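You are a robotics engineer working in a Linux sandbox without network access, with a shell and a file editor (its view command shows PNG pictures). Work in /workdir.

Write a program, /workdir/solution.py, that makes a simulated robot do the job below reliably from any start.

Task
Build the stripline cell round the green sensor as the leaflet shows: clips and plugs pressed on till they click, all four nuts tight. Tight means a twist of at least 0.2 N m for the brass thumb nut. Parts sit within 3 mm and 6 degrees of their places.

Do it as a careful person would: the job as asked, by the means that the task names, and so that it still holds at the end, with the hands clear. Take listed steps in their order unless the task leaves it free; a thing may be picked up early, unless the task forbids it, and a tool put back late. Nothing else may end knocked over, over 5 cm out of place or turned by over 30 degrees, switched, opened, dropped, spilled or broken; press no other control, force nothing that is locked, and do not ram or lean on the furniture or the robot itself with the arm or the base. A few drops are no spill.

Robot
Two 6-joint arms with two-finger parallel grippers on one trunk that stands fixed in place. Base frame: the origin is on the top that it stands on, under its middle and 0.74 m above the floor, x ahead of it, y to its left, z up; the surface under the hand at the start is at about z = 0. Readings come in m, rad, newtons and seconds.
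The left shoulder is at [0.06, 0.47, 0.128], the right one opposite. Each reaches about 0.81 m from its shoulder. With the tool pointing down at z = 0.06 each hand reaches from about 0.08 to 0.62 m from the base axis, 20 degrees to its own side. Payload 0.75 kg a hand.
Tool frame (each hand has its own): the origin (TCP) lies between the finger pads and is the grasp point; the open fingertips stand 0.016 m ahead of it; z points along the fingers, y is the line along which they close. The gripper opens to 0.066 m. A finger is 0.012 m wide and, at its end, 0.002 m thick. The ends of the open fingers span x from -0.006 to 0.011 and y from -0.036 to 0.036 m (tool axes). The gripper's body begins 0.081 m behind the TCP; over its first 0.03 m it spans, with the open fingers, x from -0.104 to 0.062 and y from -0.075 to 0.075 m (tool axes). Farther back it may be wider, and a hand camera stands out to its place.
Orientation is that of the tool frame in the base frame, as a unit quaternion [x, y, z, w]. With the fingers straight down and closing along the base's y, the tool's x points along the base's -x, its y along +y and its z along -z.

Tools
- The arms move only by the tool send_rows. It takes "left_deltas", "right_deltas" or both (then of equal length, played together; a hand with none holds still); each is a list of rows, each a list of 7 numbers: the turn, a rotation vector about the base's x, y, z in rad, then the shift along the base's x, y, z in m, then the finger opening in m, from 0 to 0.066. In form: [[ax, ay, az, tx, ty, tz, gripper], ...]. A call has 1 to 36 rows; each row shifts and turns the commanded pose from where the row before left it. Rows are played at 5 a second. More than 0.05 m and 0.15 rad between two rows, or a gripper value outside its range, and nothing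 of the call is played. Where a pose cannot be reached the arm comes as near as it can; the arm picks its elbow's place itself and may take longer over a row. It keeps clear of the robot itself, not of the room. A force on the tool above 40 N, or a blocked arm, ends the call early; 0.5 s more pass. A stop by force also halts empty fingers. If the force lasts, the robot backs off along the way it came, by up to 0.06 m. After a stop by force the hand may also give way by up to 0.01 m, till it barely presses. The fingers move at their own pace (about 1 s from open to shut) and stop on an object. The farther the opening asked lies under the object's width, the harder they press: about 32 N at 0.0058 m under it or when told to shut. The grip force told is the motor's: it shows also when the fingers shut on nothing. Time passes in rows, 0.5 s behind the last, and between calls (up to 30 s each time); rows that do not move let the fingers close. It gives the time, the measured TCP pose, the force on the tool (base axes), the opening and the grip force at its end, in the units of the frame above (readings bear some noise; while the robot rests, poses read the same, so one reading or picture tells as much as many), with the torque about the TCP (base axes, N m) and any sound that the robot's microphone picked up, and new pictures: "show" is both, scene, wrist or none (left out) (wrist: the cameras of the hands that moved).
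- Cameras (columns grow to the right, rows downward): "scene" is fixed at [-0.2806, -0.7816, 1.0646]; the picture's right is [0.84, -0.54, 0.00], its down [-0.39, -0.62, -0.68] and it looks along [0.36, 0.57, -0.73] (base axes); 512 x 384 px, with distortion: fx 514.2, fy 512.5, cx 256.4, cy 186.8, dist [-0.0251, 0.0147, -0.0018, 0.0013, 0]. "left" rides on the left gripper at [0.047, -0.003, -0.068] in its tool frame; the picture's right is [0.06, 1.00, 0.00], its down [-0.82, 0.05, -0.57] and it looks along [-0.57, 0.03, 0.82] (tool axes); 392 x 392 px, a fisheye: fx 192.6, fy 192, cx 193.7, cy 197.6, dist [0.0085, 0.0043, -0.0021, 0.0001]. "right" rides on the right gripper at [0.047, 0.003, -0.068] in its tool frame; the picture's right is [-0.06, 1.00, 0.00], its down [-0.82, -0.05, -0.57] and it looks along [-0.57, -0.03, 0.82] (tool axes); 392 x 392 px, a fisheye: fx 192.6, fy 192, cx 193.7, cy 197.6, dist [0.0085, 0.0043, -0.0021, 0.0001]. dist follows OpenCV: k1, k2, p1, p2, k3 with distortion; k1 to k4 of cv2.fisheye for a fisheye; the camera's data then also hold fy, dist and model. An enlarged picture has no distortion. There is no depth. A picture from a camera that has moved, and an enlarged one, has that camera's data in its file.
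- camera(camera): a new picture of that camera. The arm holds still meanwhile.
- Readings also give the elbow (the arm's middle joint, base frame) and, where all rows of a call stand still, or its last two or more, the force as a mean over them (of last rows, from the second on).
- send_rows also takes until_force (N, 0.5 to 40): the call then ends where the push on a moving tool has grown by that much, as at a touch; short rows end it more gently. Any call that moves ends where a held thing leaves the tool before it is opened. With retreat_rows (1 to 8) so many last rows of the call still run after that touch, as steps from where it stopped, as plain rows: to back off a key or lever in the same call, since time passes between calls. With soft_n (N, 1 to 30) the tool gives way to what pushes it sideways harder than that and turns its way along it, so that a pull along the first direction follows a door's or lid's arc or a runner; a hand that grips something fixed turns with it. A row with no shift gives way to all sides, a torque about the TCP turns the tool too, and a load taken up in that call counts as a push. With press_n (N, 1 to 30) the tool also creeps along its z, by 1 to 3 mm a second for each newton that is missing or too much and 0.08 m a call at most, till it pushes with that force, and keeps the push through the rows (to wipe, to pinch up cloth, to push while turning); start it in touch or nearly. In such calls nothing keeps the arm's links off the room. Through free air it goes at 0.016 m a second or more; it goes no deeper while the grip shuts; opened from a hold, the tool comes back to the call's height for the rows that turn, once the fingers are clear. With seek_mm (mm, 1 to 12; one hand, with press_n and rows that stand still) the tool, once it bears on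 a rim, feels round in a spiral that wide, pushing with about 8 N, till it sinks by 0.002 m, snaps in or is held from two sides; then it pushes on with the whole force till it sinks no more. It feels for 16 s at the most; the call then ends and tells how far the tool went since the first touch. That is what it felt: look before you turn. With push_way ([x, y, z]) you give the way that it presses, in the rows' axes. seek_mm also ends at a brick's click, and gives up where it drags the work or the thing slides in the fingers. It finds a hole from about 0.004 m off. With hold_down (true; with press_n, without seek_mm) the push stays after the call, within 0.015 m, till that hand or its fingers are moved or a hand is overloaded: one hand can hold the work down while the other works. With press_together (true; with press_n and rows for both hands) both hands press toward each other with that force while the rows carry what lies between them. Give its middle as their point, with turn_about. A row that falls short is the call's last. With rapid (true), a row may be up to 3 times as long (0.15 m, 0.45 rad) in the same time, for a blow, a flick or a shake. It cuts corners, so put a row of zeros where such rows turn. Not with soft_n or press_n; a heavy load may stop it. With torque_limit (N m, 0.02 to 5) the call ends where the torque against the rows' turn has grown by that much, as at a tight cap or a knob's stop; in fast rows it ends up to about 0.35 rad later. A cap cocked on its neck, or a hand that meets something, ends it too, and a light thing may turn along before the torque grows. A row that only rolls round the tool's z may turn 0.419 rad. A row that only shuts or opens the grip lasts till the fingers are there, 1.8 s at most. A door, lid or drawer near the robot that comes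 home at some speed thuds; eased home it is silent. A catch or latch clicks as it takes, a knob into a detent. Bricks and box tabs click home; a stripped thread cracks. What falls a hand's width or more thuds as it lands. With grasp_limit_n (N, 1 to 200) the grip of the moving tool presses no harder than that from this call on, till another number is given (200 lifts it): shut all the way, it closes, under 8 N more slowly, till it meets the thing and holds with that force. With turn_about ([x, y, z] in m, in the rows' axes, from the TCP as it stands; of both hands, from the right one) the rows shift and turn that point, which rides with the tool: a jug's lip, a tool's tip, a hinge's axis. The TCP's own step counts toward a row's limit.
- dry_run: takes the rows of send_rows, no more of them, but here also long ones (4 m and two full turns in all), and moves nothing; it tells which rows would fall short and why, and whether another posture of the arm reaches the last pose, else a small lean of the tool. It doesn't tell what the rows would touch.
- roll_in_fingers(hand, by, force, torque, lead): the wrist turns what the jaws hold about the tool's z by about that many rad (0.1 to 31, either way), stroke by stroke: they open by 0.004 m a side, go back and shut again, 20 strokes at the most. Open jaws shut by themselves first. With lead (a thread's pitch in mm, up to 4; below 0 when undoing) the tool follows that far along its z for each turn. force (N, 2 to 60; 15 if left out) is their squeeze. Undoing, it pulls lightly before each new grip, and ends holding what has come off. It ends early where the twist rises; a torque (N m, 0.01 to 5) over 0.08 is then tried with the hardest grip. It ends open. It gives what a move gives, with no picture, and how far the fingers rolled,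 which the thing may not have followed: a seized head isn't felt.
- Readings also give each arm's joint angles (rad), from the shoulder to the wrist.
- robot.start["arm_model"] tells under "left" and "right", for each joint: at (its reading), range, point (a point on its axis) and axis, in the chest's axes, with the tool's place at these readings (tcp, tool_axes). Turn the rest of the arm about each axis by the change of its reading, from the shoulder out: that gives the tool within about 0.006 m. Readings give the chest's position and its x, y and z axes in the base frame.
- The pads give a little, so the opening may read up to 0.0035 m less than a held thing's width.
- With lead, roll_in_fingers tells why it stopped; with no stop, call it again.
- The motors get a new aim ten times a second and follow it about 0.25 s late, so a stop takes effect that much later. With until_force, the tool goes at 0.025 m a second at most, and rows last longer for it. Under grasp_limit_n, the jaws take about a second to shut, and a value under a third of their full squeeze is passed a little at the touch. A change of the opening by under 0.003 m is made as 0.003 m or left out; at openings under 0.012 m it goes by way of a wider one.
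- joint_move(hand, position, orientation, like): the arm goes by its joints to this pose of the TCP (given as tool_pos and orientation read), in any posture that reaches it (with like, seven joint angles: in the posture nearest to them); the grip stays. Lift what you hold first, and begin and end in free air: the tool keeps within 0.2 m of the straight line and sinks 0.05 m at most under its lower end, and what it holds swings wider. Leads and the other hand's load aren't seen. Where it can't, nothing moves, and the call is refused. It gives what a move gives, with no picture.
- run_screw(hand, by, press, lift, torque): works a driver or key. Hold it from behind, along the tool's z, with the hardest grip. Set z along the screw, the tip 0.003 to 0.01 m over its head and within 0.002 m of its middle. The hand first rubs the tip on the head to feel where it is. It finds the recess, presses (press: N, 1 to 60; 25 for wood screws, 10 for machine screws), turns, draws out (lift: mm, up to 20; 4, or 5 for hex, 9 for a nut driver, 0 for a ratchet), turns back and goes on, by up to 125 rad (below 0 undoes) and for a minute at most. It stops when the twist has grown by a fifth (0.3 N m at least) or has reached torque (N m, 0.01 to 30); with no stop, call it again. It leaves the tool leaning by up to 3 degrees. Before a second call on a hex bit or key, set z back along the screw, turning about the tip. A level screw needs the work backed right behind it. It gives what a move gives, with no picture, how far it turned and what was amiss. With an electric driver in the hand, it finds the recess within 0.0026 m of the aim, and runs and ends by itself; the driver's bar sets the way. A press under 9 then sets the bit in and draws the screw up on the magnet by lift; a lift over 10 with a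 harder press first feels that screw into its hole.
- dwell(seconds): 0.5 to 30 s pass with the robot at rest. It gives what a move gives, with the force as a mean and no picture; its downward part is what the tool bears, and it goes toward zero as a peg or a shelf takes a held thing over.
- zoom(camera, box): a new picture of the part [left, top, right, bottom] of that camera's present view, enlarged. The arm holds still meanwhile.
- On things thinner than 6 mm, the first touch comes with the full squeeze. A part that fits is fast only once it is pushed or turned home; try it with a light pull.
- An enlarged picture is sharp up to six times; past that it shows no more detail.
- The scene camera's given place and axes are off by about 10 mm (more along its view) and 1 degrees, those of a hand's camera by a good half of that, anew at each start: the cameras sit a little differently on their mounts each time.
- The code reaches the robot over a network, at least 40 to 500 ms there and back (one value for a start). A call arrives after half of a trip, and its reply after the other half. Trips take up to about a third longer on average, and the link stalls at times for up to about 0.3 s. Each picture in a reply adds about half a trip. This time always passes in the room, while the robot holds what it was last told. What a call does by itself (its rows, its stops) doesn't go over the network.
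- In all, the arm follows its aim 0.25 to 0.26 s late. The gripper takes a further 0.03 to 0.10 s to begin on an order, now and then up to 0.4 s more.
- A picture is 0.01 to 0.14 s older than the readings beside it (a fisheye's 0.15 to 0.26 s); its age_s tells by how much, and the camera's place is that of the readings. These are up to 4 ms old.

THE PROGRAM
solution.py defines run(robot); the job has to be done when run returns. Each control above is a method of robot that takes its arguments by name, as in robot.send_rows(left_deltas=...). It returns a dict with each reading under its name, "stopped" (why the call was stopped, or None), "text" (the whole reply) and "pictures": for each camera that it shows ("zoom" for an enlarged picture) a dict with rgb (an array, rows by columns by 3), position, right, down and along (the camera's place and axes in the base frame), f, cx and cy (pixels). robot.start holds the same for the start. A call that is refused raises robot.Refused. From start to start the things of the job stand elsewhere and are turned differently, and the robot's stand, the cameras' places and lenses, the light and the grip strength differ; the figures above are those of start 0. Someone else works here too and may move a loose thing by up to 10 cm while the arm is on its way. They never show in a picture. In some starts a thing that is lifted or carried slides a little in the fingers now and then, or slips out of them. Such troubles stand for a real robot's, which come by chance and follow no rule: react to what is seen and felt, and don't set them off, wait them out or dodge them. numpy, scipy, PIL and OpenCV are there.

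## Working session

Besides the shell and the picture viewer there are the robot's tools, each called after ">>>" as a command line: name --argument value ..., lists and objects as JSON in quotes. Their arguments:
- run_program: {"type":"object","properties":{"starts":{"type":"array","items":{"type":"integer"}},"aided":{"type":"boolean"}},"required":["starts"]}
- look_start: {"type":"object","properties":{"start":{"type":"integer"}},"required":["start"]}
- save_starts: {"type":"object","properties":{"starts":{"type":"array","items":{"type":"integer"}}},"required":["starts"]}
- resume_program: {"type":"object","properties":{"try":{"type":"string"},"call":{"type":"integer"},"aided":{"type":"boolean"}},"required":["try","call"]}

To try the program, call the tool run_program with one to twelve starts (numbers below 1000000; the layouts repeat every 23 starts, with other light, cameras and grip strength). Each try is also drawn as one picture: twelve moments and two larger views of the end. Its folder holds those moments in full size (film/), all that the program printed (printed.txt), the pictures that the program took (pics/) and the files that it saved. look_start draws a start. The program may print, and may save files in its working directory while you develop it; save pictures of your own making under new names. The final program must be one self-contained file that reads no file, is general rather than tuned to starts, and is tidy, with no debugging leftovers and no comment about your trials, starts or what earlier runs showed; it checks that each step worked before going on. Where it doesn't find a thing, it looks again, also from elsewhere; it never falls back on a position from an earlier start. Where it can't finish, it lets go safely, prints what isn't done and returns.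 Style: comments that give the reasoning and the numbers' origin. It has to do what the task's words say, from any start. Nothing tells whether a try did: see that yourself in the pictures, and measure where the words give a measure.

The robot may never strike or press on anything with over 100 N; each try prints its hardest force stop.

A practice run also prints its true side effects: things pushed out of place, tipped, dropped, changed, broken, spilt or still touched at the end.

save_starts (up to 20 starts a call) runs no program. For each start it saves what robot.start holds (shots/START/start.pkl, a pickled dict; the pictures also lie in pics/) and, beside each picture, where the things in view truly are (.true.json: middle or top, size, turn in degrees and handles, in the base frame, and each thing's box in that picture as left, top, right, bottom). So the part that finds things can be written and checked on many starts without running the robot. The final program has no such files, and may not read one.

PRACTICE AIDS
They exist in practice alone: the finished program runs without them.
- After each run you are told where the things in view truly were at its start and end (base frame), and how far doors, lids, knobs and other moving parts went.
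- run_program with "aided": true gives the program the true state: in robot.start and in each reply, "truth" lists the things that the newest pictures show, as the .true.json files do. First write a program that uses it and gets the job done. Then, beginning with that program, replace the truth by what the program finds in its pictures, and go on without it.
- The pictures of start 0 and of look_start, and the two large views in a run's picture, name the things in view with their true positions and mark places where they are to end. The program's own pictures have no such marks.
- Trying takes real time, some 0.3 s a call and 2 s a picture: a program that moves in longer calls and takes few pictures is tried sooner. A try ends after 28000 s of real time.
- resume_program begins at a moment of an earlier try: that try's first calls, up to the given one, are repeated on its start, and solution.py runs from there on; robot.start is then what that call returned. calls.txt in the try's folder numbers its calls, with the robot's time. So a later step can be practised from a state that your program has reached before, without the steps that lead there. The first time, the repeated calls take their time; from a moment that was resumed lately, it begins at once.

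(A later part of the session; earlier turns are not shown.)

```bash
cd /workdir && python dev/brief.py $(ls runs | tail -2) | grep -v '^$' | cut -c1-420 | head -60; sed -n '/CP clip0/,/^\[2[0-9][0-9]\]/p' runs/044_start7/printed.txt | head -40; cat dev/shw.py; cat dev/lib.py
```

```text
== 044_start4
   [43] missing [] weak []
43 sensor0 95s/139: s.67 take(r 0.4 1/0) h 2bbbbb s.73
68 insulator0 166s/199: s.75 take(r 0.3 0/0) h 43 6 1 s.56
88 insulator1 195s/230: s.74 take(l 0.3 0/0) h 41 6 0 s.68
110 strip0 230s/267: s.78 take(l 0.3 3/0) h P[0.2, 0.3, -0.0]0.8/[0.0] 12b 1 s.77
128 clip0 262s/306: s.62 take(l 0.3 0/0) H[1.1, 0.3, -4.4, -7.8]0.64 8bb h 8b 7 7 B17 B29 s.62 s.64 <snap> B17
171 clip1 329s/406: s.55[-6.1, 0.8, -8.6] s.66 take(l 0.8 20/20) h 11b 3 B17 B29 <snap>
194 pillar0 372s/466: s.57 take(l 0.3 0/0) h 87b 68(-1,3) 40 7 -0 s.62
220 pillar1 410s/521: s.52 take(l 0.4 0/0) h 85 76
!! Trouble: the pillar sticks half way
238 pillar1 439s/555: h 86b 66 37 10 0 s.63
255 pillar2 461s/594: s.49 s.74 take(l 0.7 10/10) h 86b 71(-1,3) 40 10 1 s.55
282 pillar3 503s/652: s.73 take(l 1.0 20/20) h 88(3,0)bb H[3.5, 1.1, 0.7, 3.2]0.71 82 60 34 8 1 s.59
318 roof0 557s/727: s.76 take(r 0.1 1/0) h 16bb 15b 7 7bbbbb s.69
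351 nut0 621s/837: s.60 take(r 0.1 0/0) h P[1.2, 0.7, -0.1]0.69/[0.49] 12b s.60
370 nut1 650s/884: s.59 take(r 0.1 0/0) h 12bb H[-1.0, 0.3, -1.0, -5.4]0.5 11b s.57
400 nut2 697s/957: s.61 take(r 0.1 0/0) h 12bb h 12b s.59
429 nut3 743s/1018: s.57 take(r 0.3 10/10) h P[0.3, -1.1, 0.2]0.75/[0.0] 12bb H[1.4, -0.2, -0.5, 7.1]0.54 P[0.0, -0.0, -0.0]0.75/[0.0] 10b s.59
463 blue0 797s/1083: s.60 take(l 2.6 50/40) h 7b <snap> B17
485 red0 847s/1135: s.69 take(r 3.0 40/50) h 8bb <snap> B17
!! The cell is built.
== 044_start7
   [43] missing [] weak []
43 sensor0 82s/128: s.72 take(r 0.4 1/0) H[-0.1, 0.2, 9.2, 0.7]0.72 3bbbbb s.67
67 insulator0 148s/184: s.77 take(l 0.5 10/10) h 43b 6 0 s.64
90 insulator1 181s/218: s.76 take(l 0.9 20/20) h 43 6 1 s.65
112 strip0 211s/252: s.76 take(l 0.3 3/0) h P[-0.7, 0.0, 0.0]0.78/[0.0] 9b 1 s.77
129 clip0 239s/287: s.59 take(l 0.3 0/0) H[2.1, 0.3, -6.5, -11.3]0.56 12bb h 14bb h 10bb h 13bb h 14(2,-3)bb h 14bb h 15bb h 13bb h 15bb h 14bb h 14(3,1)bb h 14(4,0)bb
!! Trouble: the clip does not go on
251 clip0 381s/523:
!! Trouble: the clip can't be put anywhere as it is held
253 clip0 384s/525:
!! Trouble: the clip can't be put anywhere as it is held
254 clip0 385s/527:
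!! Trouble: the clip can't be put anywhere as it is held
255 clip0 386s/528:
!! Trouble: the clip can't be put anywhere as it is held
256 clip0 387s/529:
!! Trouble: the clip can't be put anywhere as it is held
257 clip0 389s/531:
!! Trouble: the clip can't be put anywhere as it is held
258 clip0 390s/532:
!! Trouble: the clip can't be put anywhere as it is held
!! Not done: clip, pillar, roof, nut, blue plug, red plug
!! Trouble: the clip can't be put anywhere as it is held
!! Trouble: the clip can't be put anywhere as it is held
[129] CP clip0 239 287
[132]   seen clip l [ 1.4 -0.3 -1.7  0.8  1.2] 0.59 U -1.77
[132] take clip l direct 0.33 0 0 [0.439, 0.31, 0.006]
[138]   held [  2.1   0.3  -6.5 -11.3] [0.35, 0.49, 0.56] w 14.5
[139]   plate [0.8 0.4 0.3] [0.74 0.74 0.74] trim [-0.9  0.3  0.4 -0.  -0.2  0. ] 0.54
[141]     at [-0.2 -0.6 12.5] [ 2.  -5.8 14.1]
[142]     bear 7 [-0.3  0.4 -1.9] [-0.5 -0.1 10.7] [-0.2 -1.5 11.3]
[143]     bear 7 [0. 0. 0.] [-0.5 -0.1 10.7] [ 2.8 -4.8 14.7]
[147]   held [ 0.5 -0.  -0.4  3.5] [0.48, 0.49, 0.58] w 14.4
[148]   plate [-0.7 -0.4 -0.3] [0.72 0.73 0.72] trim [-0.6 -0.1  0.  -0.1 -0.2  0. ] 0.63
[150]     at [ 0.9  0.1 13.7] [-0.3  2.2  9.9]
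[151]     bear 7 [-1.6  0.1 -3.2] [-0.7  0.3 10.6] [ 1.8 -2.7  7.8]
[152]     bear 7 [-0.1 -0.1 -0.5] [-0.7  0.2 10.1] [ 3.3 -6.  13.7]
[156]   held [-0.1 -0.   0.1  0.1] [0.46, 0.45, 0.57] w 14.4
[157]   plate [-0.9  0.9  0.3] [0.73 0.74 0.73] trim [-0.7 -0.1  0.3 -0.2 -0.3  0. ] 0.63
[159]     at [-0.8  0.5 10. ] [-2.1  1.4  8.5]
[160]     bear 7 [-0. -0. -0.] [-0.8  0.5 10. ] [ 1.2 -2.6 14.3]
[161]     bear 7 [ 0. -0.  0.] [-0.7  0.5 10. ] [ 1.4 -2.8 15. ]
[165]   held [-0.  -0.  -0.1 -0.2] [0.5, 0.5, 0.58] w 14.4
[166]   plate [-0.   0.3  0. ] [0.73 0.73 0.73] trim [-0.7 -0.1 -0.1 -0.1 -0.2  0. ] 0.62
[169]     at [ 0.6  0.3 13.3] [ 2.3 -4.4 14. ]
[170]     bear 7 [-1.4  0.1 -3.7] [-0.8  0.4  9.7] [ 2.  -3.2  9.6]
[171]     bear 7 [ 0.  -0.  -0.1] [-0.8  0.4  9.6] [ 3.2 -6.4 14. ]
[175]   held [ 0.2 -0.  -0.7 -1.1] [0.49, 0.49, 0.56] w 14.4
[176]   plate [-0.9  2.4  0.3] [0.73 0.73 0.73] trim [-0.6 -0.1 -0.2 -0.2 -0.2  0. ] 0.65
[178]     at [ 1.8 -2.8 13.8] [-2.2  1.3 11.2]
[179]     bear 7 [0.1 0.  0. ] [ 1.9 -2.8 13.8] [-1.   0.9 12.1]
[180]     bear 7 [0. 0. 0.] [ 1.9 -2.8 13.8] [-1.7  1.6 12.5]
[184]   held [0.  0.1 0.2 0.6] [0.45, 0.44, 0.55] w 14.4
[185]   plate [-0.1  0.1 -0. ] [0.74 0.74 0.74] trim [-0.8  0.1  0.1 -0.2 -0.2  0. ] 0.61
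[188]     at [ 0.  -1.4 14.1] [0.  0.4 8.6]
[189]     bear 7 [ 0.  -0.  -0.1] [ 0.1 -1.4 14. ] [ 2.2 -3.  14.3]
[190]     bear 7 [ 0.  -0.  -0.1] [ 0.1 -1.4 14. ] [ 2.8 -4.1 14. ]
[194]   held [ 0.  -0.1 -0.2 -0.3] [0.5, 0.49, 0.56] w 14.4
[195]   plate [-0.1  0.   0. ] [0.73 0.73 0.73] trim [-0.7 -0.  -0.2 -0.1 -0.1  0. ] 0.62
[197]     at [ 1.5  1.5 14.6] [ 0.9 -0.5  9.2]
[198]     bear 7 [ 0.1  0.  -0. ] [ 1.6  1.6 14.5] [-2.6  2.6 10.1]
[199]     bear 7 [-0.   0.  -0.1] [ 1.6  1.6 14.4] [-1.8  3.  10.7]
[203]   held [-0.2  0.   0.7  1.4] [0.47, 0.47, 0.56] w 14.4
[251] CP clip0 381 523
# python dev/shw.py RUN CALL0 CALL1 [cols] [size]: montage of the pictures taken in those calls (program numbering)
import sys; sys.path.insert(0,'/workdir/dev')
from lib import *
run=sys.argv[1]; a,b=int(sys.argv[2]),int(sys.argv[3]); cols=int(sys.argv[4]) if len(sys.argv)>4 else 4; size=int(sys.argv[5]) if len(sys.argv)>5 else 392
L=load(run); n=len(open(f'/workdir/runs/{run}/calls.txt').read().strip().split('\n')); last=int(open(f'/workdir/runs/{run}/calls.txt').read().strip().split('\n')[-1].split()[0]); base=last-(len(L)-1)
ims=[label(cv2.resize(picof(L,i)['rgb'],(size,size),interpolation=cv2.INTER_AREA),f'{i+base} {L[i][0]}') for i in range(1,len(L)) if a<=i+base<=b and L[i][2].get('pictures')]
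mont(ims,'/workdir/tmp/m.png',cols); print(len(ims))
import glob,pickle,sys,os
_src=''.join(open(f).read() for f in sorted(glob.glob('/workdir/src/*.py')))
open('/workdir/dev/_all.py','w').write(_src)
from _all import *
np.set_printoptions(precision=4,suppress=True,linewidth=170)
def views(path):
    L=pickle.load(open(path,'rb')); out=[]; last=None
    for n,k,r in L:
        if 'left_tool_pos' in r: last=r
        if n in('camera','zoom'):
            for c,p in r['pictures'].items(): out.append((k['camera'],n,p,last))
    return out
def draw(pic,tr,trust=None,s=3,im=None):
    if im is None: im=cv2.resize(pic.rgb,None,fx=s,fy=s,interpolation=cv2.INTER_CUBIC)
    for i,uv in enumerate(tr.uv):
        c=(255,255,0) if trust is None else ((0,255,0) if trust[i]>0.5 else (255,0,0))
        cv2.circle(im,tuple(np.round(((uv+0.5)*s-0.5)*16).astype(int)),16,c,-1,cv2.LINE_AA,4)
    return im
def mont(ims,out,cols):
    H=max(i.shape[0] for i in ims);W=max(i.shape[1] for i in ims); rows=(len(ims)+cols-1)//cols
    m=np.zeros((H*rows,W*cols,3),np.uint8)
    for k,i in enumerate(ims): m[k//cols*H:k//cols*H+i.shape[0],k%cols*W:k%cols*W+i.shape[1]]=i
    cv2.imwrite(out,m[:,:,::-1])
def load(path):
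    L=pickle.load(open(path if path.endswith('.pkl') else f'/workdir/runs/{path}/log.pkl','rb'))
    for n,k,r in L:
        for p in (r.get('pictures') or {}).values():
            if p['rgb'].ndim<3: p['rgb']=cv2.imdecode(p['rgb'],cv2.IMREAD_COLOR)
    return L
class Fake:
    def __init__(s,start): s.start=start
class Shot(View):
    def __init__(s,data,camera,tool=None,width=None):
        Picture.__init__(s,data); s.camera=camera; s.tool=tool; s.width=width; s.hidden=np.zeros(s.rgb.shape[:2],bool)
def state(run): return pickle.load(open(f'/workdir/runs/{run}/state.pkl','rb'))
def picof(L,i): return list(L[i][2]['pictures'].values())[0]
def big(rgb,s,gamma=1): return cv2.resize((255*(rgb/255.)**gamma).astype(np.uint8),None,fx=s,fy=s,interpolation=cv2.INTER_CUBIC)
def dots(im,uv,s,c=(255,255,0),r=1):
    for u in uv:
        if np.all(np.abs(u)<5000): cv2.circle(im,tuple(np.round(((u+0.5)*s-0.5)*16).astype(int)),int(16*r),c,-1,cv2.LINE_AA,4)
    return im
def seg(im,uv,s,c=(255,255,0)):
    cv2.polylines(im,[np.round(((np.clip(uv,-3000,3000)+0.5)*s-0.5)*16).astype(np.int32)],False,c,1,cv2.LINE_AA,4)
def label(im,t): cv2.putText(im,str(t),(3,14),0,0.5,(255,255,0),1); return im
class Shot(View):
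    def __init__(s,data,tool,mount,width,table_hue):
        Picture.__init__(s,data); s.tool=tool; s.mount=mount; s.table_hue=table_hue; s.fingers=fingers(round(2*width/MM)/2)
def outline(v,bodies,im,s,c=(255,255,0),others=None):
    for b in bodies: dots(im,Outline(v,[b],others,pitch=3).uv,s,c,0.8)
    return im
NAMES={'green sensor':SENSOR,'white insulator':INSULATOR,'copper strip':STRIP,'contact clip':CLIP,'pillar':PILLAR,'cell roof':ROOF,'brass thumb nut':NUT,'blue attenuator':BLUE_PLUG,'red load':RED_PLUG}
def truth(s):
    import json; T={}
    for f in glob.glob(f'/workdir/shots/{s}/pics/*.true.json'):
        for t in json.load(open(f))['things']: T[(t['name'],tuple(t['centre']))]=t
    return list(T.values())
KIND={k.name:k for k in STEPS+[HOLDER]}
def nearest_truth(T,name,mid): return min([norm(mid[:2]-t['centre'][:2]) for t in T if NAMES[t['name']].name==name]+[1])
def scatter(x,y,title='',size=(260,330),c=None,lines=False):
    x,y=np.asarray(x,float),np.asarray(y,float); W,H=size; im=np.full((H,W,3),255,np.uint8)
    def sc(v,n):
        lo,hi=v.min(),v.max(); sp=(hi-lo) or 1; st=10**np.floor(np.log10(sp/2)); st*=5 if sp/st>15 else 2 if sp/st>7 else 1
        return (lambda u:(25+(u-lo)/sp*(n-40))),np.arange(np.ceil(lo/st),np.floor(hi/st)+1)*st
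    fx,tx=sc(x,W); fy,ty=sc(y,H)
    for t in tx: cv2.line(im,(int(fx(t)),0),(int(fx(t)),H),(220,220,220)); cv2.putText(im,f'{t:g}',(int(fx(t))-8,H-3),0,0.35,(0,0,0))
    for t in ty: cv2.line(im,(0,int(H-fy(t))),(W,int(H-fy(t))),(220,220,220)); cv2.putText(im,f'{t:g}',(0,int(H-fy(t))),0,0.35,(0,0,0))
    c=np.arange(len(x)) if c is None else np.asarray(c,float); cols=cv2.applyColorMap(np.uint8(255*(c-c.min())/(np.ptp(c) or 1))[:,None],cv2.COLORMAP_TURBO)[:,0,::-1]
    for a,b,k in zip(x,y,cols): cv2.circle(im,(int(fx(a)),int(H-fy(b))),2,k.tolist(),-1)
    cv2.putText(im,title,(40,12),0,0.45,(0,0,0)); return im
def replay(run):
    """wide views of a survey run with the final arm models"""
    L=load(run); S=state(run); F=Fake(L[0][2]); arms={s:Arm(F,s) for s in('left','right')}; V=[]
    for s,a in arms.items(): a.bent=Bent(a.chain,S['errors'][s]); a.mount=S['mount'][s]
    for i,(n,k,r) in enumerate(L):
        if 'left_tool_pos' in r:
            for a in arms.values(): a.note(r)
        if n=='camera': v=arms[k['camera']].view(r['pictures'][k['camera']]); v.i=i; v.side=k['camera']; V.append(v)
    plate=Body(PLATE,S['plate']); plate.pose=flat(*plate.at[:2],PLATE_TOP,yaw_of(plate.pose))
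    B=Bench(plate); B.set_easel(S['easel']); return V,B,list(arms.values()),L
def cp(run,name):
    import _all
    class U(pickle.Unpickler):
        def persistent_load(s,p): return None if p[0]=='robot' else KIND[p[1]] if p[0]=='kind' else getattr(_all,p[1])
    return U(open(f'/workdir/runs/{run}/cp_{name}.pkl','rb')).load()[1]
def rviews(run,W,upto=10**9):
    L=load(run); A={a.side:copy.copy(a) for a in W.arms}; V=[]
    for a in A.values(): a.trim=frame()
    for i,(n,k,r) in enumerate(L[:upto+1]):
        if 'left_tool_pos' in r:
            for a in A.values(): a.note(r)
        if n in('camera','zoom'): v=A[k['camera']].view(picof(L,i)); v.i=i; v.side=k['camera']; v.call=n; V.append(v)
    return V
def relief_im(r,s=1):
    h=r.heights[::-1,::-1]; return cv2.resize(cv2.applyColorMap(np.uint8(np.clip(h/0.1,0,1)*255),cv2.COLORMAP_TURBO)[...,::-1],None,fx=s,fy=s,interpolation=0)
```

```bash
cd /workdir && python dev/shw.py 044_start7 130 157 4 300 && cat src/35_parts.py
```

```text
11


# ---------------------------------------------------------------------------------------------
# The kit and the hand. Their measures (in mm) were taken from enlarged pictures.

def rod(colour, radius, z0, z1, x=0, y=0, bevel=0, **options):
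    return Round(colour, *np.array([radius, z0, z1, x, y]) * MM, bevel=bevel * MM, **options)


def block(colour, xs, ys, zs, bevel=0, **options):
    return box(colour, *np.r_[sorted(xs), sorted(ys), sorted(zs)] * MM, bevel=bevel * MM, **options)


def hole(radius, z, x=0, y=0):
    """The mouth of a hole: a dark disc just off the face that it is in."""
    z += 0.05 if z > 0 else -0.05
    return rod("black", radius, z, z, x, y)


def surface(solids, step):
    """Points all over the solids, about `step` apart."""
    points = []
    for solid in solids:
        for triangle in solid.corners[ConvexHull(solid.corners).simplices]:
            n = int(2 * np.ptp(triangle, axis=0).max() / step) + 1
            points.append(np.array([(a, b, n - a - b) for a in range(n + 1) for b in range(n + 1 - a)]) / n @ triangle)
    points = np.vstack(points)
    sparse = points[np.unique(points // step, axis=0, return_index=True)[1]]
    return np.vstack([sparse] + [solid.corners for solid in solids])


# The plate's frame has x across the plate, y along it toward the blue jack, and its origin on the top face.
PLATE_TOP = 12 * MM
JACK_Y, PIN_Y, STUD_X, STUD_Y = 140, 90, 56, 52
JACK_H, PIN_H, STUD_H = 12.5, 46, 88
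SIGNS = (1, -1)
PINS = [(0, s * PIN_Y) for s in SIGNS]
STUDS = [(u * STUD_X, s * STUD_Y) for s in SIGNS for u in SIGNS]

PLATE = [block("grey", (-75, 75), (-165, 165), (-8, 0), foot=False)]
PLATE += [rod("grey", 3, 0, STUD_H, x, y, bevel=1.5) for x, y in STUDS]
for s, colour in zip(SIGNS, ("blue", "red")):
    PLATE += [rod(colour, 16, 0.7, 0.7, 0, s * JACK_Y), rod("grey", 9, 0, JACK_H, 0, s * JACK_Y, foot=False),
              hole(4, JACK_H, 0, s * JACK_Y), rod("brass", 3, 0, PIN_H, 0, s * PIN_Y, bevel=1.2),
              block("grey", (-22.3, 22.3), (s * 29.5, s * 32.3), (0, 5), foot=False)]
    PLATE += [block("grey", (u * 19.5, u * 22.3), (s * 12, s * 29.5), (0, 5), foot=False) for u in SIGNS]

UPRIGHT, INVERTED, LYING = np.eye(3), about(Y, np.pi), about(Y, np.pi / 2)


class Kind:
    """A sort of part. Its frame stands on the face that it is seated on, with z up as it is built in.

    The pads close on its `width`, `hold` above that face. `rests` are the ways in which it can lie loose.
    `seats` are its places on the plate. It first meets its pin, stud or socket `entry` above them, and
    goes down freely till it is `proud` above them; from there it has to be pressed or screwed.
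    """

    def __init__(self, name, colour, solids, width, hold, rests, seats, entry, proud=0):
        self.name, self.colour, self.solids, self.rests = name, MATERIALS.index(colour), solids, rests
        self.width, self.hold, self.entry, self.proud = np.array([width, hold, entry, proud]) * MM
        self.seats = [frame(p=np.array(seat) * MM) for seat in seats]
        self.round = isinstance(solids[0], Round)
        self.points = surface([solid for solid in solids if solid.z1 > solid.z0], 8 * MM)
        self.large = np.ptp(solids[0].corners) > 0.15


def tube(radius, length, bore):
    return [rod("grey", radius, 0, length), hole(bore, 0), hole(bore, length)]


def plug(colour, length, y):
    solids = [rod(colour, 8.3, 11, length, bevel=1.5, foot=False), rod("steel", 9.2, 0, 11), rod("steel", 3.1, -8.3, 0)]
    return Kind(f"{colour} plug", colour, solids, 16.6, 20, ANY_WAY, [(0, y, JACK_H)], 8.3, 4.5)


ANY_WAY = [UPRIGHT, LYING, INVERTED]
STRIP_OUTLINE = np.array([(10, -100), (24, -60), (24, 60), (10, 100), (-10, 100), (-24, 60), (-24, -60), (-10, -100)])
SENSOR = Kind("sensor", "green", [block("green", (-18, 18), (-28, 28), (0, 18), bevel=2)],
              36, 12, [UPRIGHT], [(0, 0, 0)], 5)
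INSULATOR = Kind("insulator", "grey", tube(10, 34, 3.25),
                 20, 22, [UPRIGHT, LYING], [(x, y, 0) for x, y in PINS], PIN_H)
STRIP = Kind("strip", "copper", [Slab("copper", STRIP_OUTLINE * MM, 0, 2 * MM)] + [hole(3.4, 2, x, y) for x, y in PINS],
             48, 1.5, [UPRIGHT], [(0, 0, 34)], PIN_H - 34)
CLIP = Kind("clip", "black", [rod("black", 8, 0, 15, bevel=2), hole(3.1, 0)],
            16, 8.5, ANY_WAY, [(x, y, 36) for x, y in PINS], PIN_H - 36, 1.5)
PILLAR = Kind("pillar", "grey", tube(9, 72, 3.4),
              18, 58, [UPRIGHT, LYING], [(x, y, 0) for x, y in STUDS], STUD_H)
ROOF = Kind("roof", "black", [block("grey", (-70, 70), (-100, 100), (0, 3)),
                              block("black", (-8.5, 8.5), (-24.5, 24.5), (3, 27), bevel=2)]
            + [hole(3.5, 3, x, y) for x, y in STUDS], 17, 14, [UPRIGHT], [(0, 0, 72)], STUD_H - 72)
NUT = Kind("nut", "brass", [rod("brass", 12.75, 6, 17), rod("brass", 8, 0, 6), hole(3.3, 0), hole(3.3, 17)],
           25.5, 11, ANY_WAY, [(x, y, 75) for x, y in STUDS], STUD_H - 75, 6.5)
BLUE_PLUG, RED_PLUG = plug("blue", 40, JACK_Y), plug("red", 30, -JACK_Y)
PLUGS = [BLUE_PLUG, RED_PLUG]
PUSH_FITS = [CLIP, *PLUGS]
STEPS = [SENSOR, INSULATOR, STRIP, CLIP, PILLAR, ROOF, NUT, *PLUGS]       # the leaflet's order
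# This grey block is no part of the cell, but unless it is known it can be taken for pillars on their sides.
HOLDER = Kind("holder", "grey", [block("grey", (-18, 18), (-45, 45), (0, 12))] + [hole(3.7, 12, 0, s * 25) for s in SIGNS],
              36, 0, [UPRIGHT], [(0, 0, 0)], 0)
PEG = [rod("grey", 3, 0, 28)]                            # what a pillar stands on in its rack

# A finger's corners in the tool frame, with y counted from the tip of its pad: its end, its root and its carriage.
FINGER = [np.array([(-1.5, 0, 16), (6, 0, 16), (8.5, 1.6, 16), (-1.5, 2, 16),
                    (-25.5, 6.7, -50), (-25.5, 26, -45), (21, 26, -45), (21, 6.7, -50), (16.6, 19.8, -25)]) * MM,
          block("black", (-28, 28), (7, 26), (-50, -45)).corners, block("black", (-18, 18), (7, 26), (-81, -45)).corners]
# The rest of the hand: its rail, its motor, and a camera on either side.
PALM = [block("black", *sides) for sides in (((-22, 22), (-72, 72), (-103, -81)), ((-30, 30), (-20, 20), (-135, -100)),
                                             ((-104, -55), (-21, 21), (-140, -100)), ((20, 62), (-8, 8), (-100, -81)),
                                             ((43, 62), (-8, 8), (-88, -66)))]


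@functools.lru_cache(None)
def fingers(width):
    """Both fingers at this opening (mm), 0.7 mm thicker all round: no edge that near to them can be trusted."""
    skin = 0.7 * MM * AROUND
    return [Convex("black", ((corners[:, None] + skin).reshape(-1, 3) + Y * width * MM / 2) * [1, s, 1])
            for corners in FINGER for s in SIGNS]


FINGER_POINTS = surface([Convex("black", FINGER[0])], 5 * MM)
CARRIAGE_POINTS = surface([Convex("black", corners) for corners in FINGER[1:]], 10 * MM)
PALM_POINTS = surface(PALM, 10 * MM)


def hand_points(opening):
    """Points on the fingers, and on the rest of the hand."""
    slim, bulky = (np.vstack([(points + Y * opening / 2) * [1, s, 1] for s in SIGNS])
                   for points in (FINGER_POINTS, CARRIAGE_POINTS))
    return slim, np.vstack([bulky, PALM_POINTS])


# The robot's own fixed parts: the camera mast, whose pole leans back, and the arms' feet.
STAND = [Body([rod("grey", 50, 0, 48), rod("black", 38, 48, 105)], frame()),
         Body([rod("black", 23, z, z + 25) for z in range(0, 400, 25)], frame(about(Y, -20 * DEG), [0, 0, 0.09]))]
STAND += [Body([rod("black", 105, 0, 15), rod("black", 68, 15, 170), block("black", (-200, 0), (-50, 50), (0, 70))],
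               flat(0.06, s * 0.47)) for s in SIGNS]

# The leaflet is an A3 sheet that leans back on a wedge; the bench's back wall stands just behind it.
EASEL = [Convex("grey", [(x, y, z) for x, z in ((-0.006, 0), (0.15, 0), (0.135, 0.265)) for y in (-0.213, 0.213)])]
WALL = [block("grey", (160, 400), (-700, 700), (0, 700))]
LEAFLET_LEAN = frame(about(Y, -62.5 * DEG))
```

View /workdir/tmp/m.png

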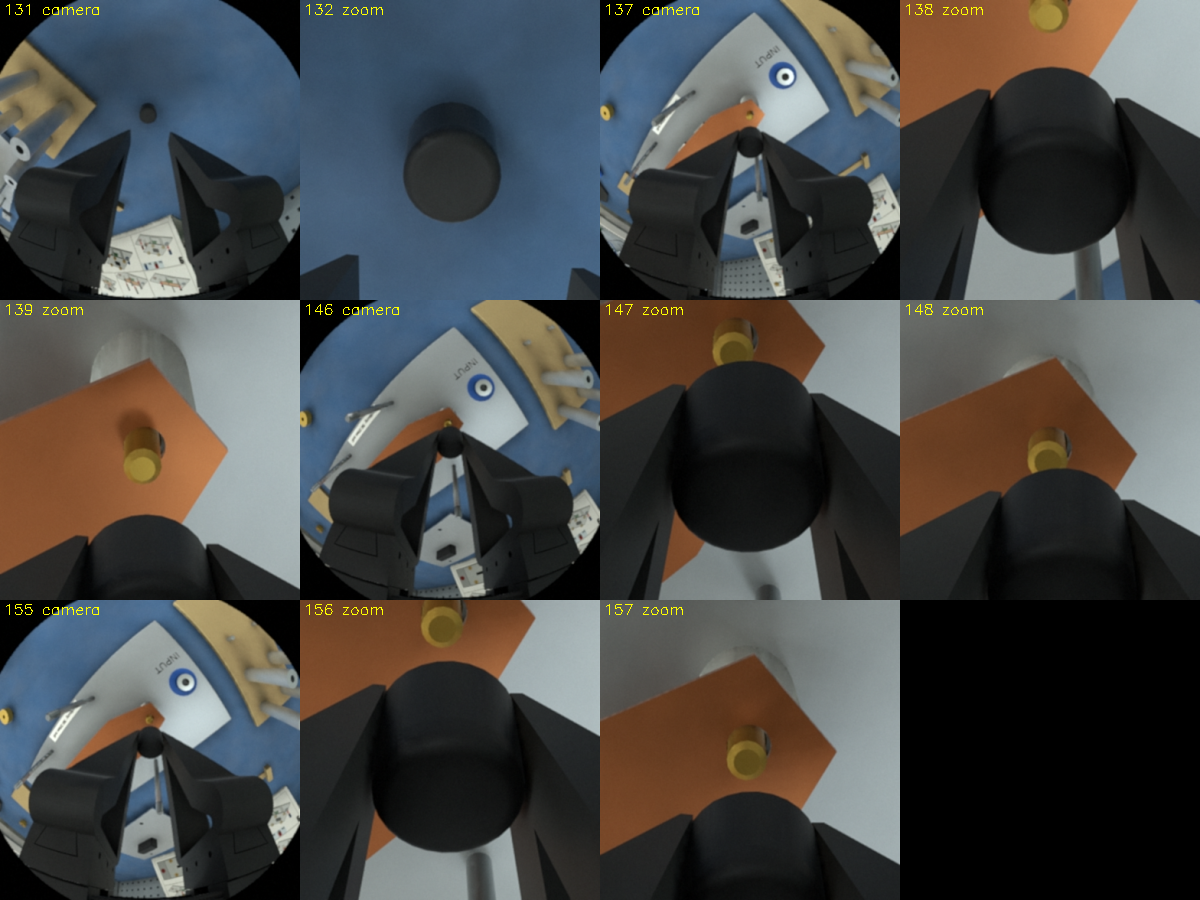

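```bash
cd /workdir && cat src/40_fit.py src/38_view.py && cat dev/t45.py
```

```text
# ---------------------------------------------------------------------------------------------
# Fitting models to the edges in pictures

class Outline:
    """Where the targets' visible edges should lie in a view, and the materials to both sides of each."""

    def __init__(self, view, targets, others=None, pitch=4.0):
        eye = view.eye
        rows = [body.edges(eye, pitch / view.scale(body.middle)) for body in targets]
        p, t, out, sharp = (np.concatenate(column) for column in zip(*rows))
        uv = view.project(p)
        tangent = view.project(p + 1e-4 * t) - uv
        keep = norm(tangent, axis=1) * norm(p - eye, axis=1) > 0.15e-4 * view.f[0]      # not seen end on
        tangent = unit(tangent)
        normal = np.c_[-tangent[:, 1], tangent[:, 0]]
        # One ray tells whether the edge is hidden, and one to each side what it should look like.
        sight = sharp + 2e-4 * out - eye
        rays = np.stack([unit(sight)] + [view.sight(view.project(sharp) + s * normal) for s in (-1.5, 1.5)])
        depth, material, _ = cast(targets, eye, rays)
        keep &= depth[0] > norm(sight, axis=1) - 3e-4
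        self.whole = int(keep.sum())
        if others is not None:
            far, behind, _ = cast(others + [view.hand], eye, rays)
            keep &= view.shows(uv) & (far > norm(sight, axis=1) - 3e-4).all(0)
            material = np.where(far < depth, behind, material)
        self.p, self.uv, self.tangent, self.normal = p[keep], uv[keep], tangent[keep], normal[keep]
        self.materials = material[1:, keep].T
        self.count = int(keep.sum())


class Trace(Outline):
    """An outline with the picture's contrast across each of its edges."""
    STEP = 0.5                                           # px between the samples of a profile

    def __init__(self, view, targets, others, reach, pitch=4.0):
        super().__init__(view, targets, others, pitch)
        self.offsets = np.arange(-reach, reach + 1e-6, self.STEP)
        # How many pixels an edge moves across itself for each metre that its point moves.
        self.slope = np.stack([np.sum((view.project(self.p + 1e-5 * d) - self.uv) * self.normal, 1)
                               for d in (X, Y, Z)], 1) / 1e-5
        self.contrast = self._contrast(view) if self.count else np.zeros((0, len(self.offsets)))

    def _contrast(self, view):
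        across = np.r_[self.offsets[0] - self.STEP, self.offsets, self.offsets[-1] + self.STEP]
        grid = self.uv[:, None] + across[:, None] * self.normal[:, None]
        beyond = view.at(view.odds, grid[:, [0, -1]])    # where nothing known lies behind, it may be a tray
        sides = np.where((self.materials == TABLE) & (beyond[..., WOOD] > beyond[..., TABLE]), WOOD, self.materials)
        profile = np.mean([view.sample(view.soft, grid + s * self.tangent[:, None]) for s in (-1.2, 0, 1.2)], 0)
        change = (profile[:, 2:] - profile[:, :-2]) / (2 * self.STEP)

        def stress_hue(v):                               # shading changes brightness, but hardly the hue
            return v - 0.5 * v.mean(-1, keepdims=True)

        change = stress_hue(change)
        expected = stress_hue(TONES[sides[:, 1]] - TONES[sides[:, 0]])
        along = np.einsum("ijk,ik->ij", change, unit(expected))
        telling = norm(expected, axis=1) > 2.5
        size = np.where(telling[:, None], np.maximum(along, 0), 0.7 * norm(change, axis=-1))
        return size * view.shows(grid[:, 1:-1], 1)

    def match(self, guess, spread):
        """Where each edge most likely lies (px from its model), given a guess, and how far to trust it."""
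        c = self.contrast
        padded = np.pad(c, ((0, 0), (1, 1)), mode="edge")
        left, right = padded[:, :-2], padded[:, 2:]
        peak = (c > left) & (c >= right)
        place = self.offsets + self.STEP * np.clip(0.5 * (left - right) / np.minimum(left - 2 * c + right, -1e-9), -1, 1)
        strength = peak * c ** 2 / (c ** 2 + 0.25 ** 2) * c / (c.max(1, keepdims=True) + 1e-9)
        odds = strength * np.exp(-0.5 * ((place - guess[:, None]) / spread) ** 2)
        total = odds.sum(1)
        return (odds * place).sum(1) / (total + 1e-12), total / (total + 0.15)

    def jacobian(self, origin):
        """Edge shift for a (shift, turn about origin) of the model."""
        return np.c_[self.slope, np.cross(self.p - origin, self.slope)]


def solve_edges(traces, jacobians, prior, offset, spreads):
    """Most likely step of the unknowns, their information matrix and each edge's trust.

    `prior` is the information on the unknowns and `offset` how far they already are from its mean.
    The match window narrows from round to round, so that wrong edges drop out.
    """
    step = np.zeros(len(offset))
    for spread in spreads:
        info, pull, trusts = prior.copy(), -prior @ offset, []
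        for trace, J in zip(traces, jacobians):
            place, trust = trace.match(J @ step, spread)
            weight = trust / max(1.0, spread) ** 2
            info = info + J.T @ (J * weight[:, None])
            pull = pull + J.T @ (weight * place)
            trusts.append(trust)
        step = np.linalg.solve(info, pull)
    return step, info, np.concatenate(trusts)


def narrowing(reach):
    """Match windows (px) for round after round, from `reach` down to under a pixel."""
    rounds = []
    while reach > 1.2:
        rounds.append(reach * np.array([1, 0.8, 0.65, 0.55, 0.5]))
        reach /= 2
    return rounds + [np.array([1.2, 1, 0.8, 0.8])]


def fit_body(views, body, others, prior, reach, mean=None):
    """The body where its edges fit the views, the information on its middle's pose, and the edges' mean trust.

    `prior` is the information on the pose `mean` beforehand, and `reach` (m) how far off an edge may be.
    """
    to_middle = frame(p=body.own_middle)
    mean = (body.pose if mean is None else mean) @ to_middle
    scales = np.array([view.scale(body.middle) for view in views])
    for spreads in narrowing(reach * scales.max()):
        traces = [Trace(view, [body], others, 2 * spreads[0] * scale / scales.max() + 1, max(4, spreads[0]))
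                  for view, scale in zip(views, scales)]
        step, info, trust = solve_edges(traces, [trace.jacobian(body.middle) for trace in traces], prior,
                                        gap(body.pose @ to_middle, mean), spreads)
        body = body.moved(nudged(body.pose @ to_middle, step) @ inverse(to_middle))
    # Steel may mirror just what lies behind it, so those of its edges that don't show are not held against the fit.
    steel = np.concatenate([(trace.materials == STEEL).any(1) for trace in traces])
    return body, info, trust.sum() / (np.where(steel, trust, 1).sum() + 5)


def colour_match(view, body, others):
    """How well the picture has the body's colours where it should show, and what share of it does show."""
    corners = view.project(body.corners)
    uv = np.stack(np.meshgrid(*np.linspace(corners.min(0), corners.max(0), 24).T), -1).reshape(-1, 2)
    rays = view.sight(uv)
    depth, material, which = cast([body], view.eye, rays)
    telling = (which == 0) & (material != STEEL)
    shown = telling & (depth < cast(others + [view.hand], view.eye, rays)[0]) & view.shows(uv)
    if not shown.any():
        return 0.0, 0.0
    odds = view.at(view.odds, uv[shown] + AROUND[:, None, :2]).max(0)       # blur mixes the colours at a rim
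    return odds[np.arange(shown.sum()), material[shown]].mean(), shown.sum() / telling.sum()


def boundary(view, inner, outer, materials, same=False):
    """How well pairs of pixels show the given materials inside and something else outside.

    Another shade of the same material counts by half, unless that is the `same` that should lie behind.
    """
    def odds(uv):
        return np.take_along_axis(view.at(view.odds, uv), np.broadcast_to(materials, uv.shape[:-1])[..., None], -1)[..., 0]
    contrast = np.square(view.at(view.soft, inner) - view.at(view.soft, outer)).sum(-1)
    return odds(inner) * np.maximum(1 - odds(outer), (1 if same else 0.5) * contrast / (contrast + 1))


def slide(view, body, shifts, margin, unknown, ground):
    """How well the body's outline fits when moved by each of the shifts, judged `margin` px to both sides of it."""
    outline = Outline(view, [body], pitch=max(2 * margin, 3))
    rim = (outline.materials == TABLE).sum(1) == 1
    inward = outline.normal[rim] * np.where(outline.materials[rim, 0] == TABLE, margin, -margin)[:, None]
    inner, outer = (outline.uv[rim] + s * inward + shifts[:, None] for s in SIGNS)
    blind = view.at(unknown, inner) | view.at(unknown, outer) | ~view.shows(inner, 0)
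    return np.where(blind, 0.3, boundary(view, inner, outer, outline.materials[rim].max(1), ground == GREY)).mean(1)


class View(Picture):
    """A picture from a hand's camera, with the place of that camera and of the fingers."""

    def __init__(self, data, arm):
        super().__init__(data)
        self.q, self.tool, self.mount, self.table_hue = arm.q, arm.pose, arm.mount, arm.table_hue
        self.fingers = fingers(round(2 * arm.width / MM) / 2)
        self.masked = None, None

    @property
    def camera(self):
        return self.tool @ self.mount

    @property
    def eye(self):
        return self.camera[:3, 3]

    @property
    def hand(self):
        return Body(self.fingers, self.tool)

    def odds(self):
        """How likely each pixel is to show each material."""
        off = np.stack([np.square((self.hue - self.table_hue - mean) / spread).sum(-1)
                        for mean, spread in zip(HUES, HUE_SPREADS)], -1)
        fit = (1 + off / 8) ** -5                        # long tails, for highlights and shadows
        fit /= fit.sum(-1, keepdims=True)
        return np.dstack([fit, fit[..., [GREY, BLACK, WOOD]].sum(-1)])      # what steel may mirror

    def project(self, points):
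        return self.pixel(apply(inverse(self.camera), points))

    def sight(self, uv):
        return self.ray(uv) @ self.camera[:3, :3].T

    def on_level(self, uv, z):
        rays = self.sight(uv)
        return self.eye + rays * ((z - self.eye[2]) / np.minimum(rays[..., 2:], -1e-3))

    def scale(self, point):
        """Pixels for each metre at this point."""
        return self.f[0] / max(norm(point - self.eye), 0.05)

    def near(self, points):
        """Which points are close enough, and seen steeply enough, for a part there to be made out."""
        return norm(points - self.eye, axis=-1) < min(0.45, 1.8 * self.eye[2])

    def covered(self, bodies, grow=0):
        """The pixels that these bodies or the fingers take up, or that lie outside the lens's circle."""
        coarse = self.grid[::2, ::2] + 0.5
        mask = (cast(bodies + [self.hand], self.eye, self.sight(coarse))[2] >= 0) | ~self.shows(coarse, 0)
        mask = cv2.resize(mask.astype(np.uint8), self.size.tolist(), interpolation=cv2.INTER_NEAREST)
        return cv2.dilate(mask, np.ones((2 * grow + 1,) * 2)) > 0

    def at(self, layer, uv):
        """The layer's values at the nearest pixels."""
        u, v = np.moveaxis(np.clip(np.rint(uv), 0, self.size - 1).astype(int), -1, 0)
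        return layer[v, u]

    def clear_of(self, bodies, points):
        """Which of the points are in the picture, with neither these bodies nor the fingers before them."""
        ahead = points - self.eye
        unhidden = cast(bodies + [self.hand], self.eye, unit(ahead))[0] > norm(ahead, axis=-1) - 0.3 * MM
        return unhidden & self.shows(self.project(points))
import sys; sys.path.insert(0,'dev')
from lib import *
W=cp('043_start6','pillar2'); V={v.i:v for v in rviews('043_start6',W,490)}
W.bench.loose=[p for p in W.bench.loose if p.kind is not PILLAR]
ims=[]
seat=min(PILLAR.seats,key=lambda s:norm((W.plate.pose@s)[:2,3]-[0.229,-0.072])); p=Part(PILLAR,W.plate.pose@seat); others=W.bench.bodies()
v=V[379]; s=settle([v],p,others,4*MM); print(gap(s.pose,p.pose)/MM,s.trust,colours_agree([v],s,others))
ims+=[V[378].rgb,v.rgb,outline(v,[s],v.rgb.copy(),1)]
near = norm(v.grid - v.project(p.middle), axis=-1) < (0.4 * p.radius + 6 * MM) * v.scale(p.middle)
leads = guesses(v, PILLAR, PILLAR.rests, near, v.covered([]), [], p.bottom); b=best_fit([v],leads,others); print(b.trust,colours_agree([v],b,others)); ims.append(outline(v,[b],v.rgb.copy(),1))
for c in (483,485,487,489):
    if c in V: ims.append(V[c].rgb)
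mont(ims,'tmp/m.png',4)
```

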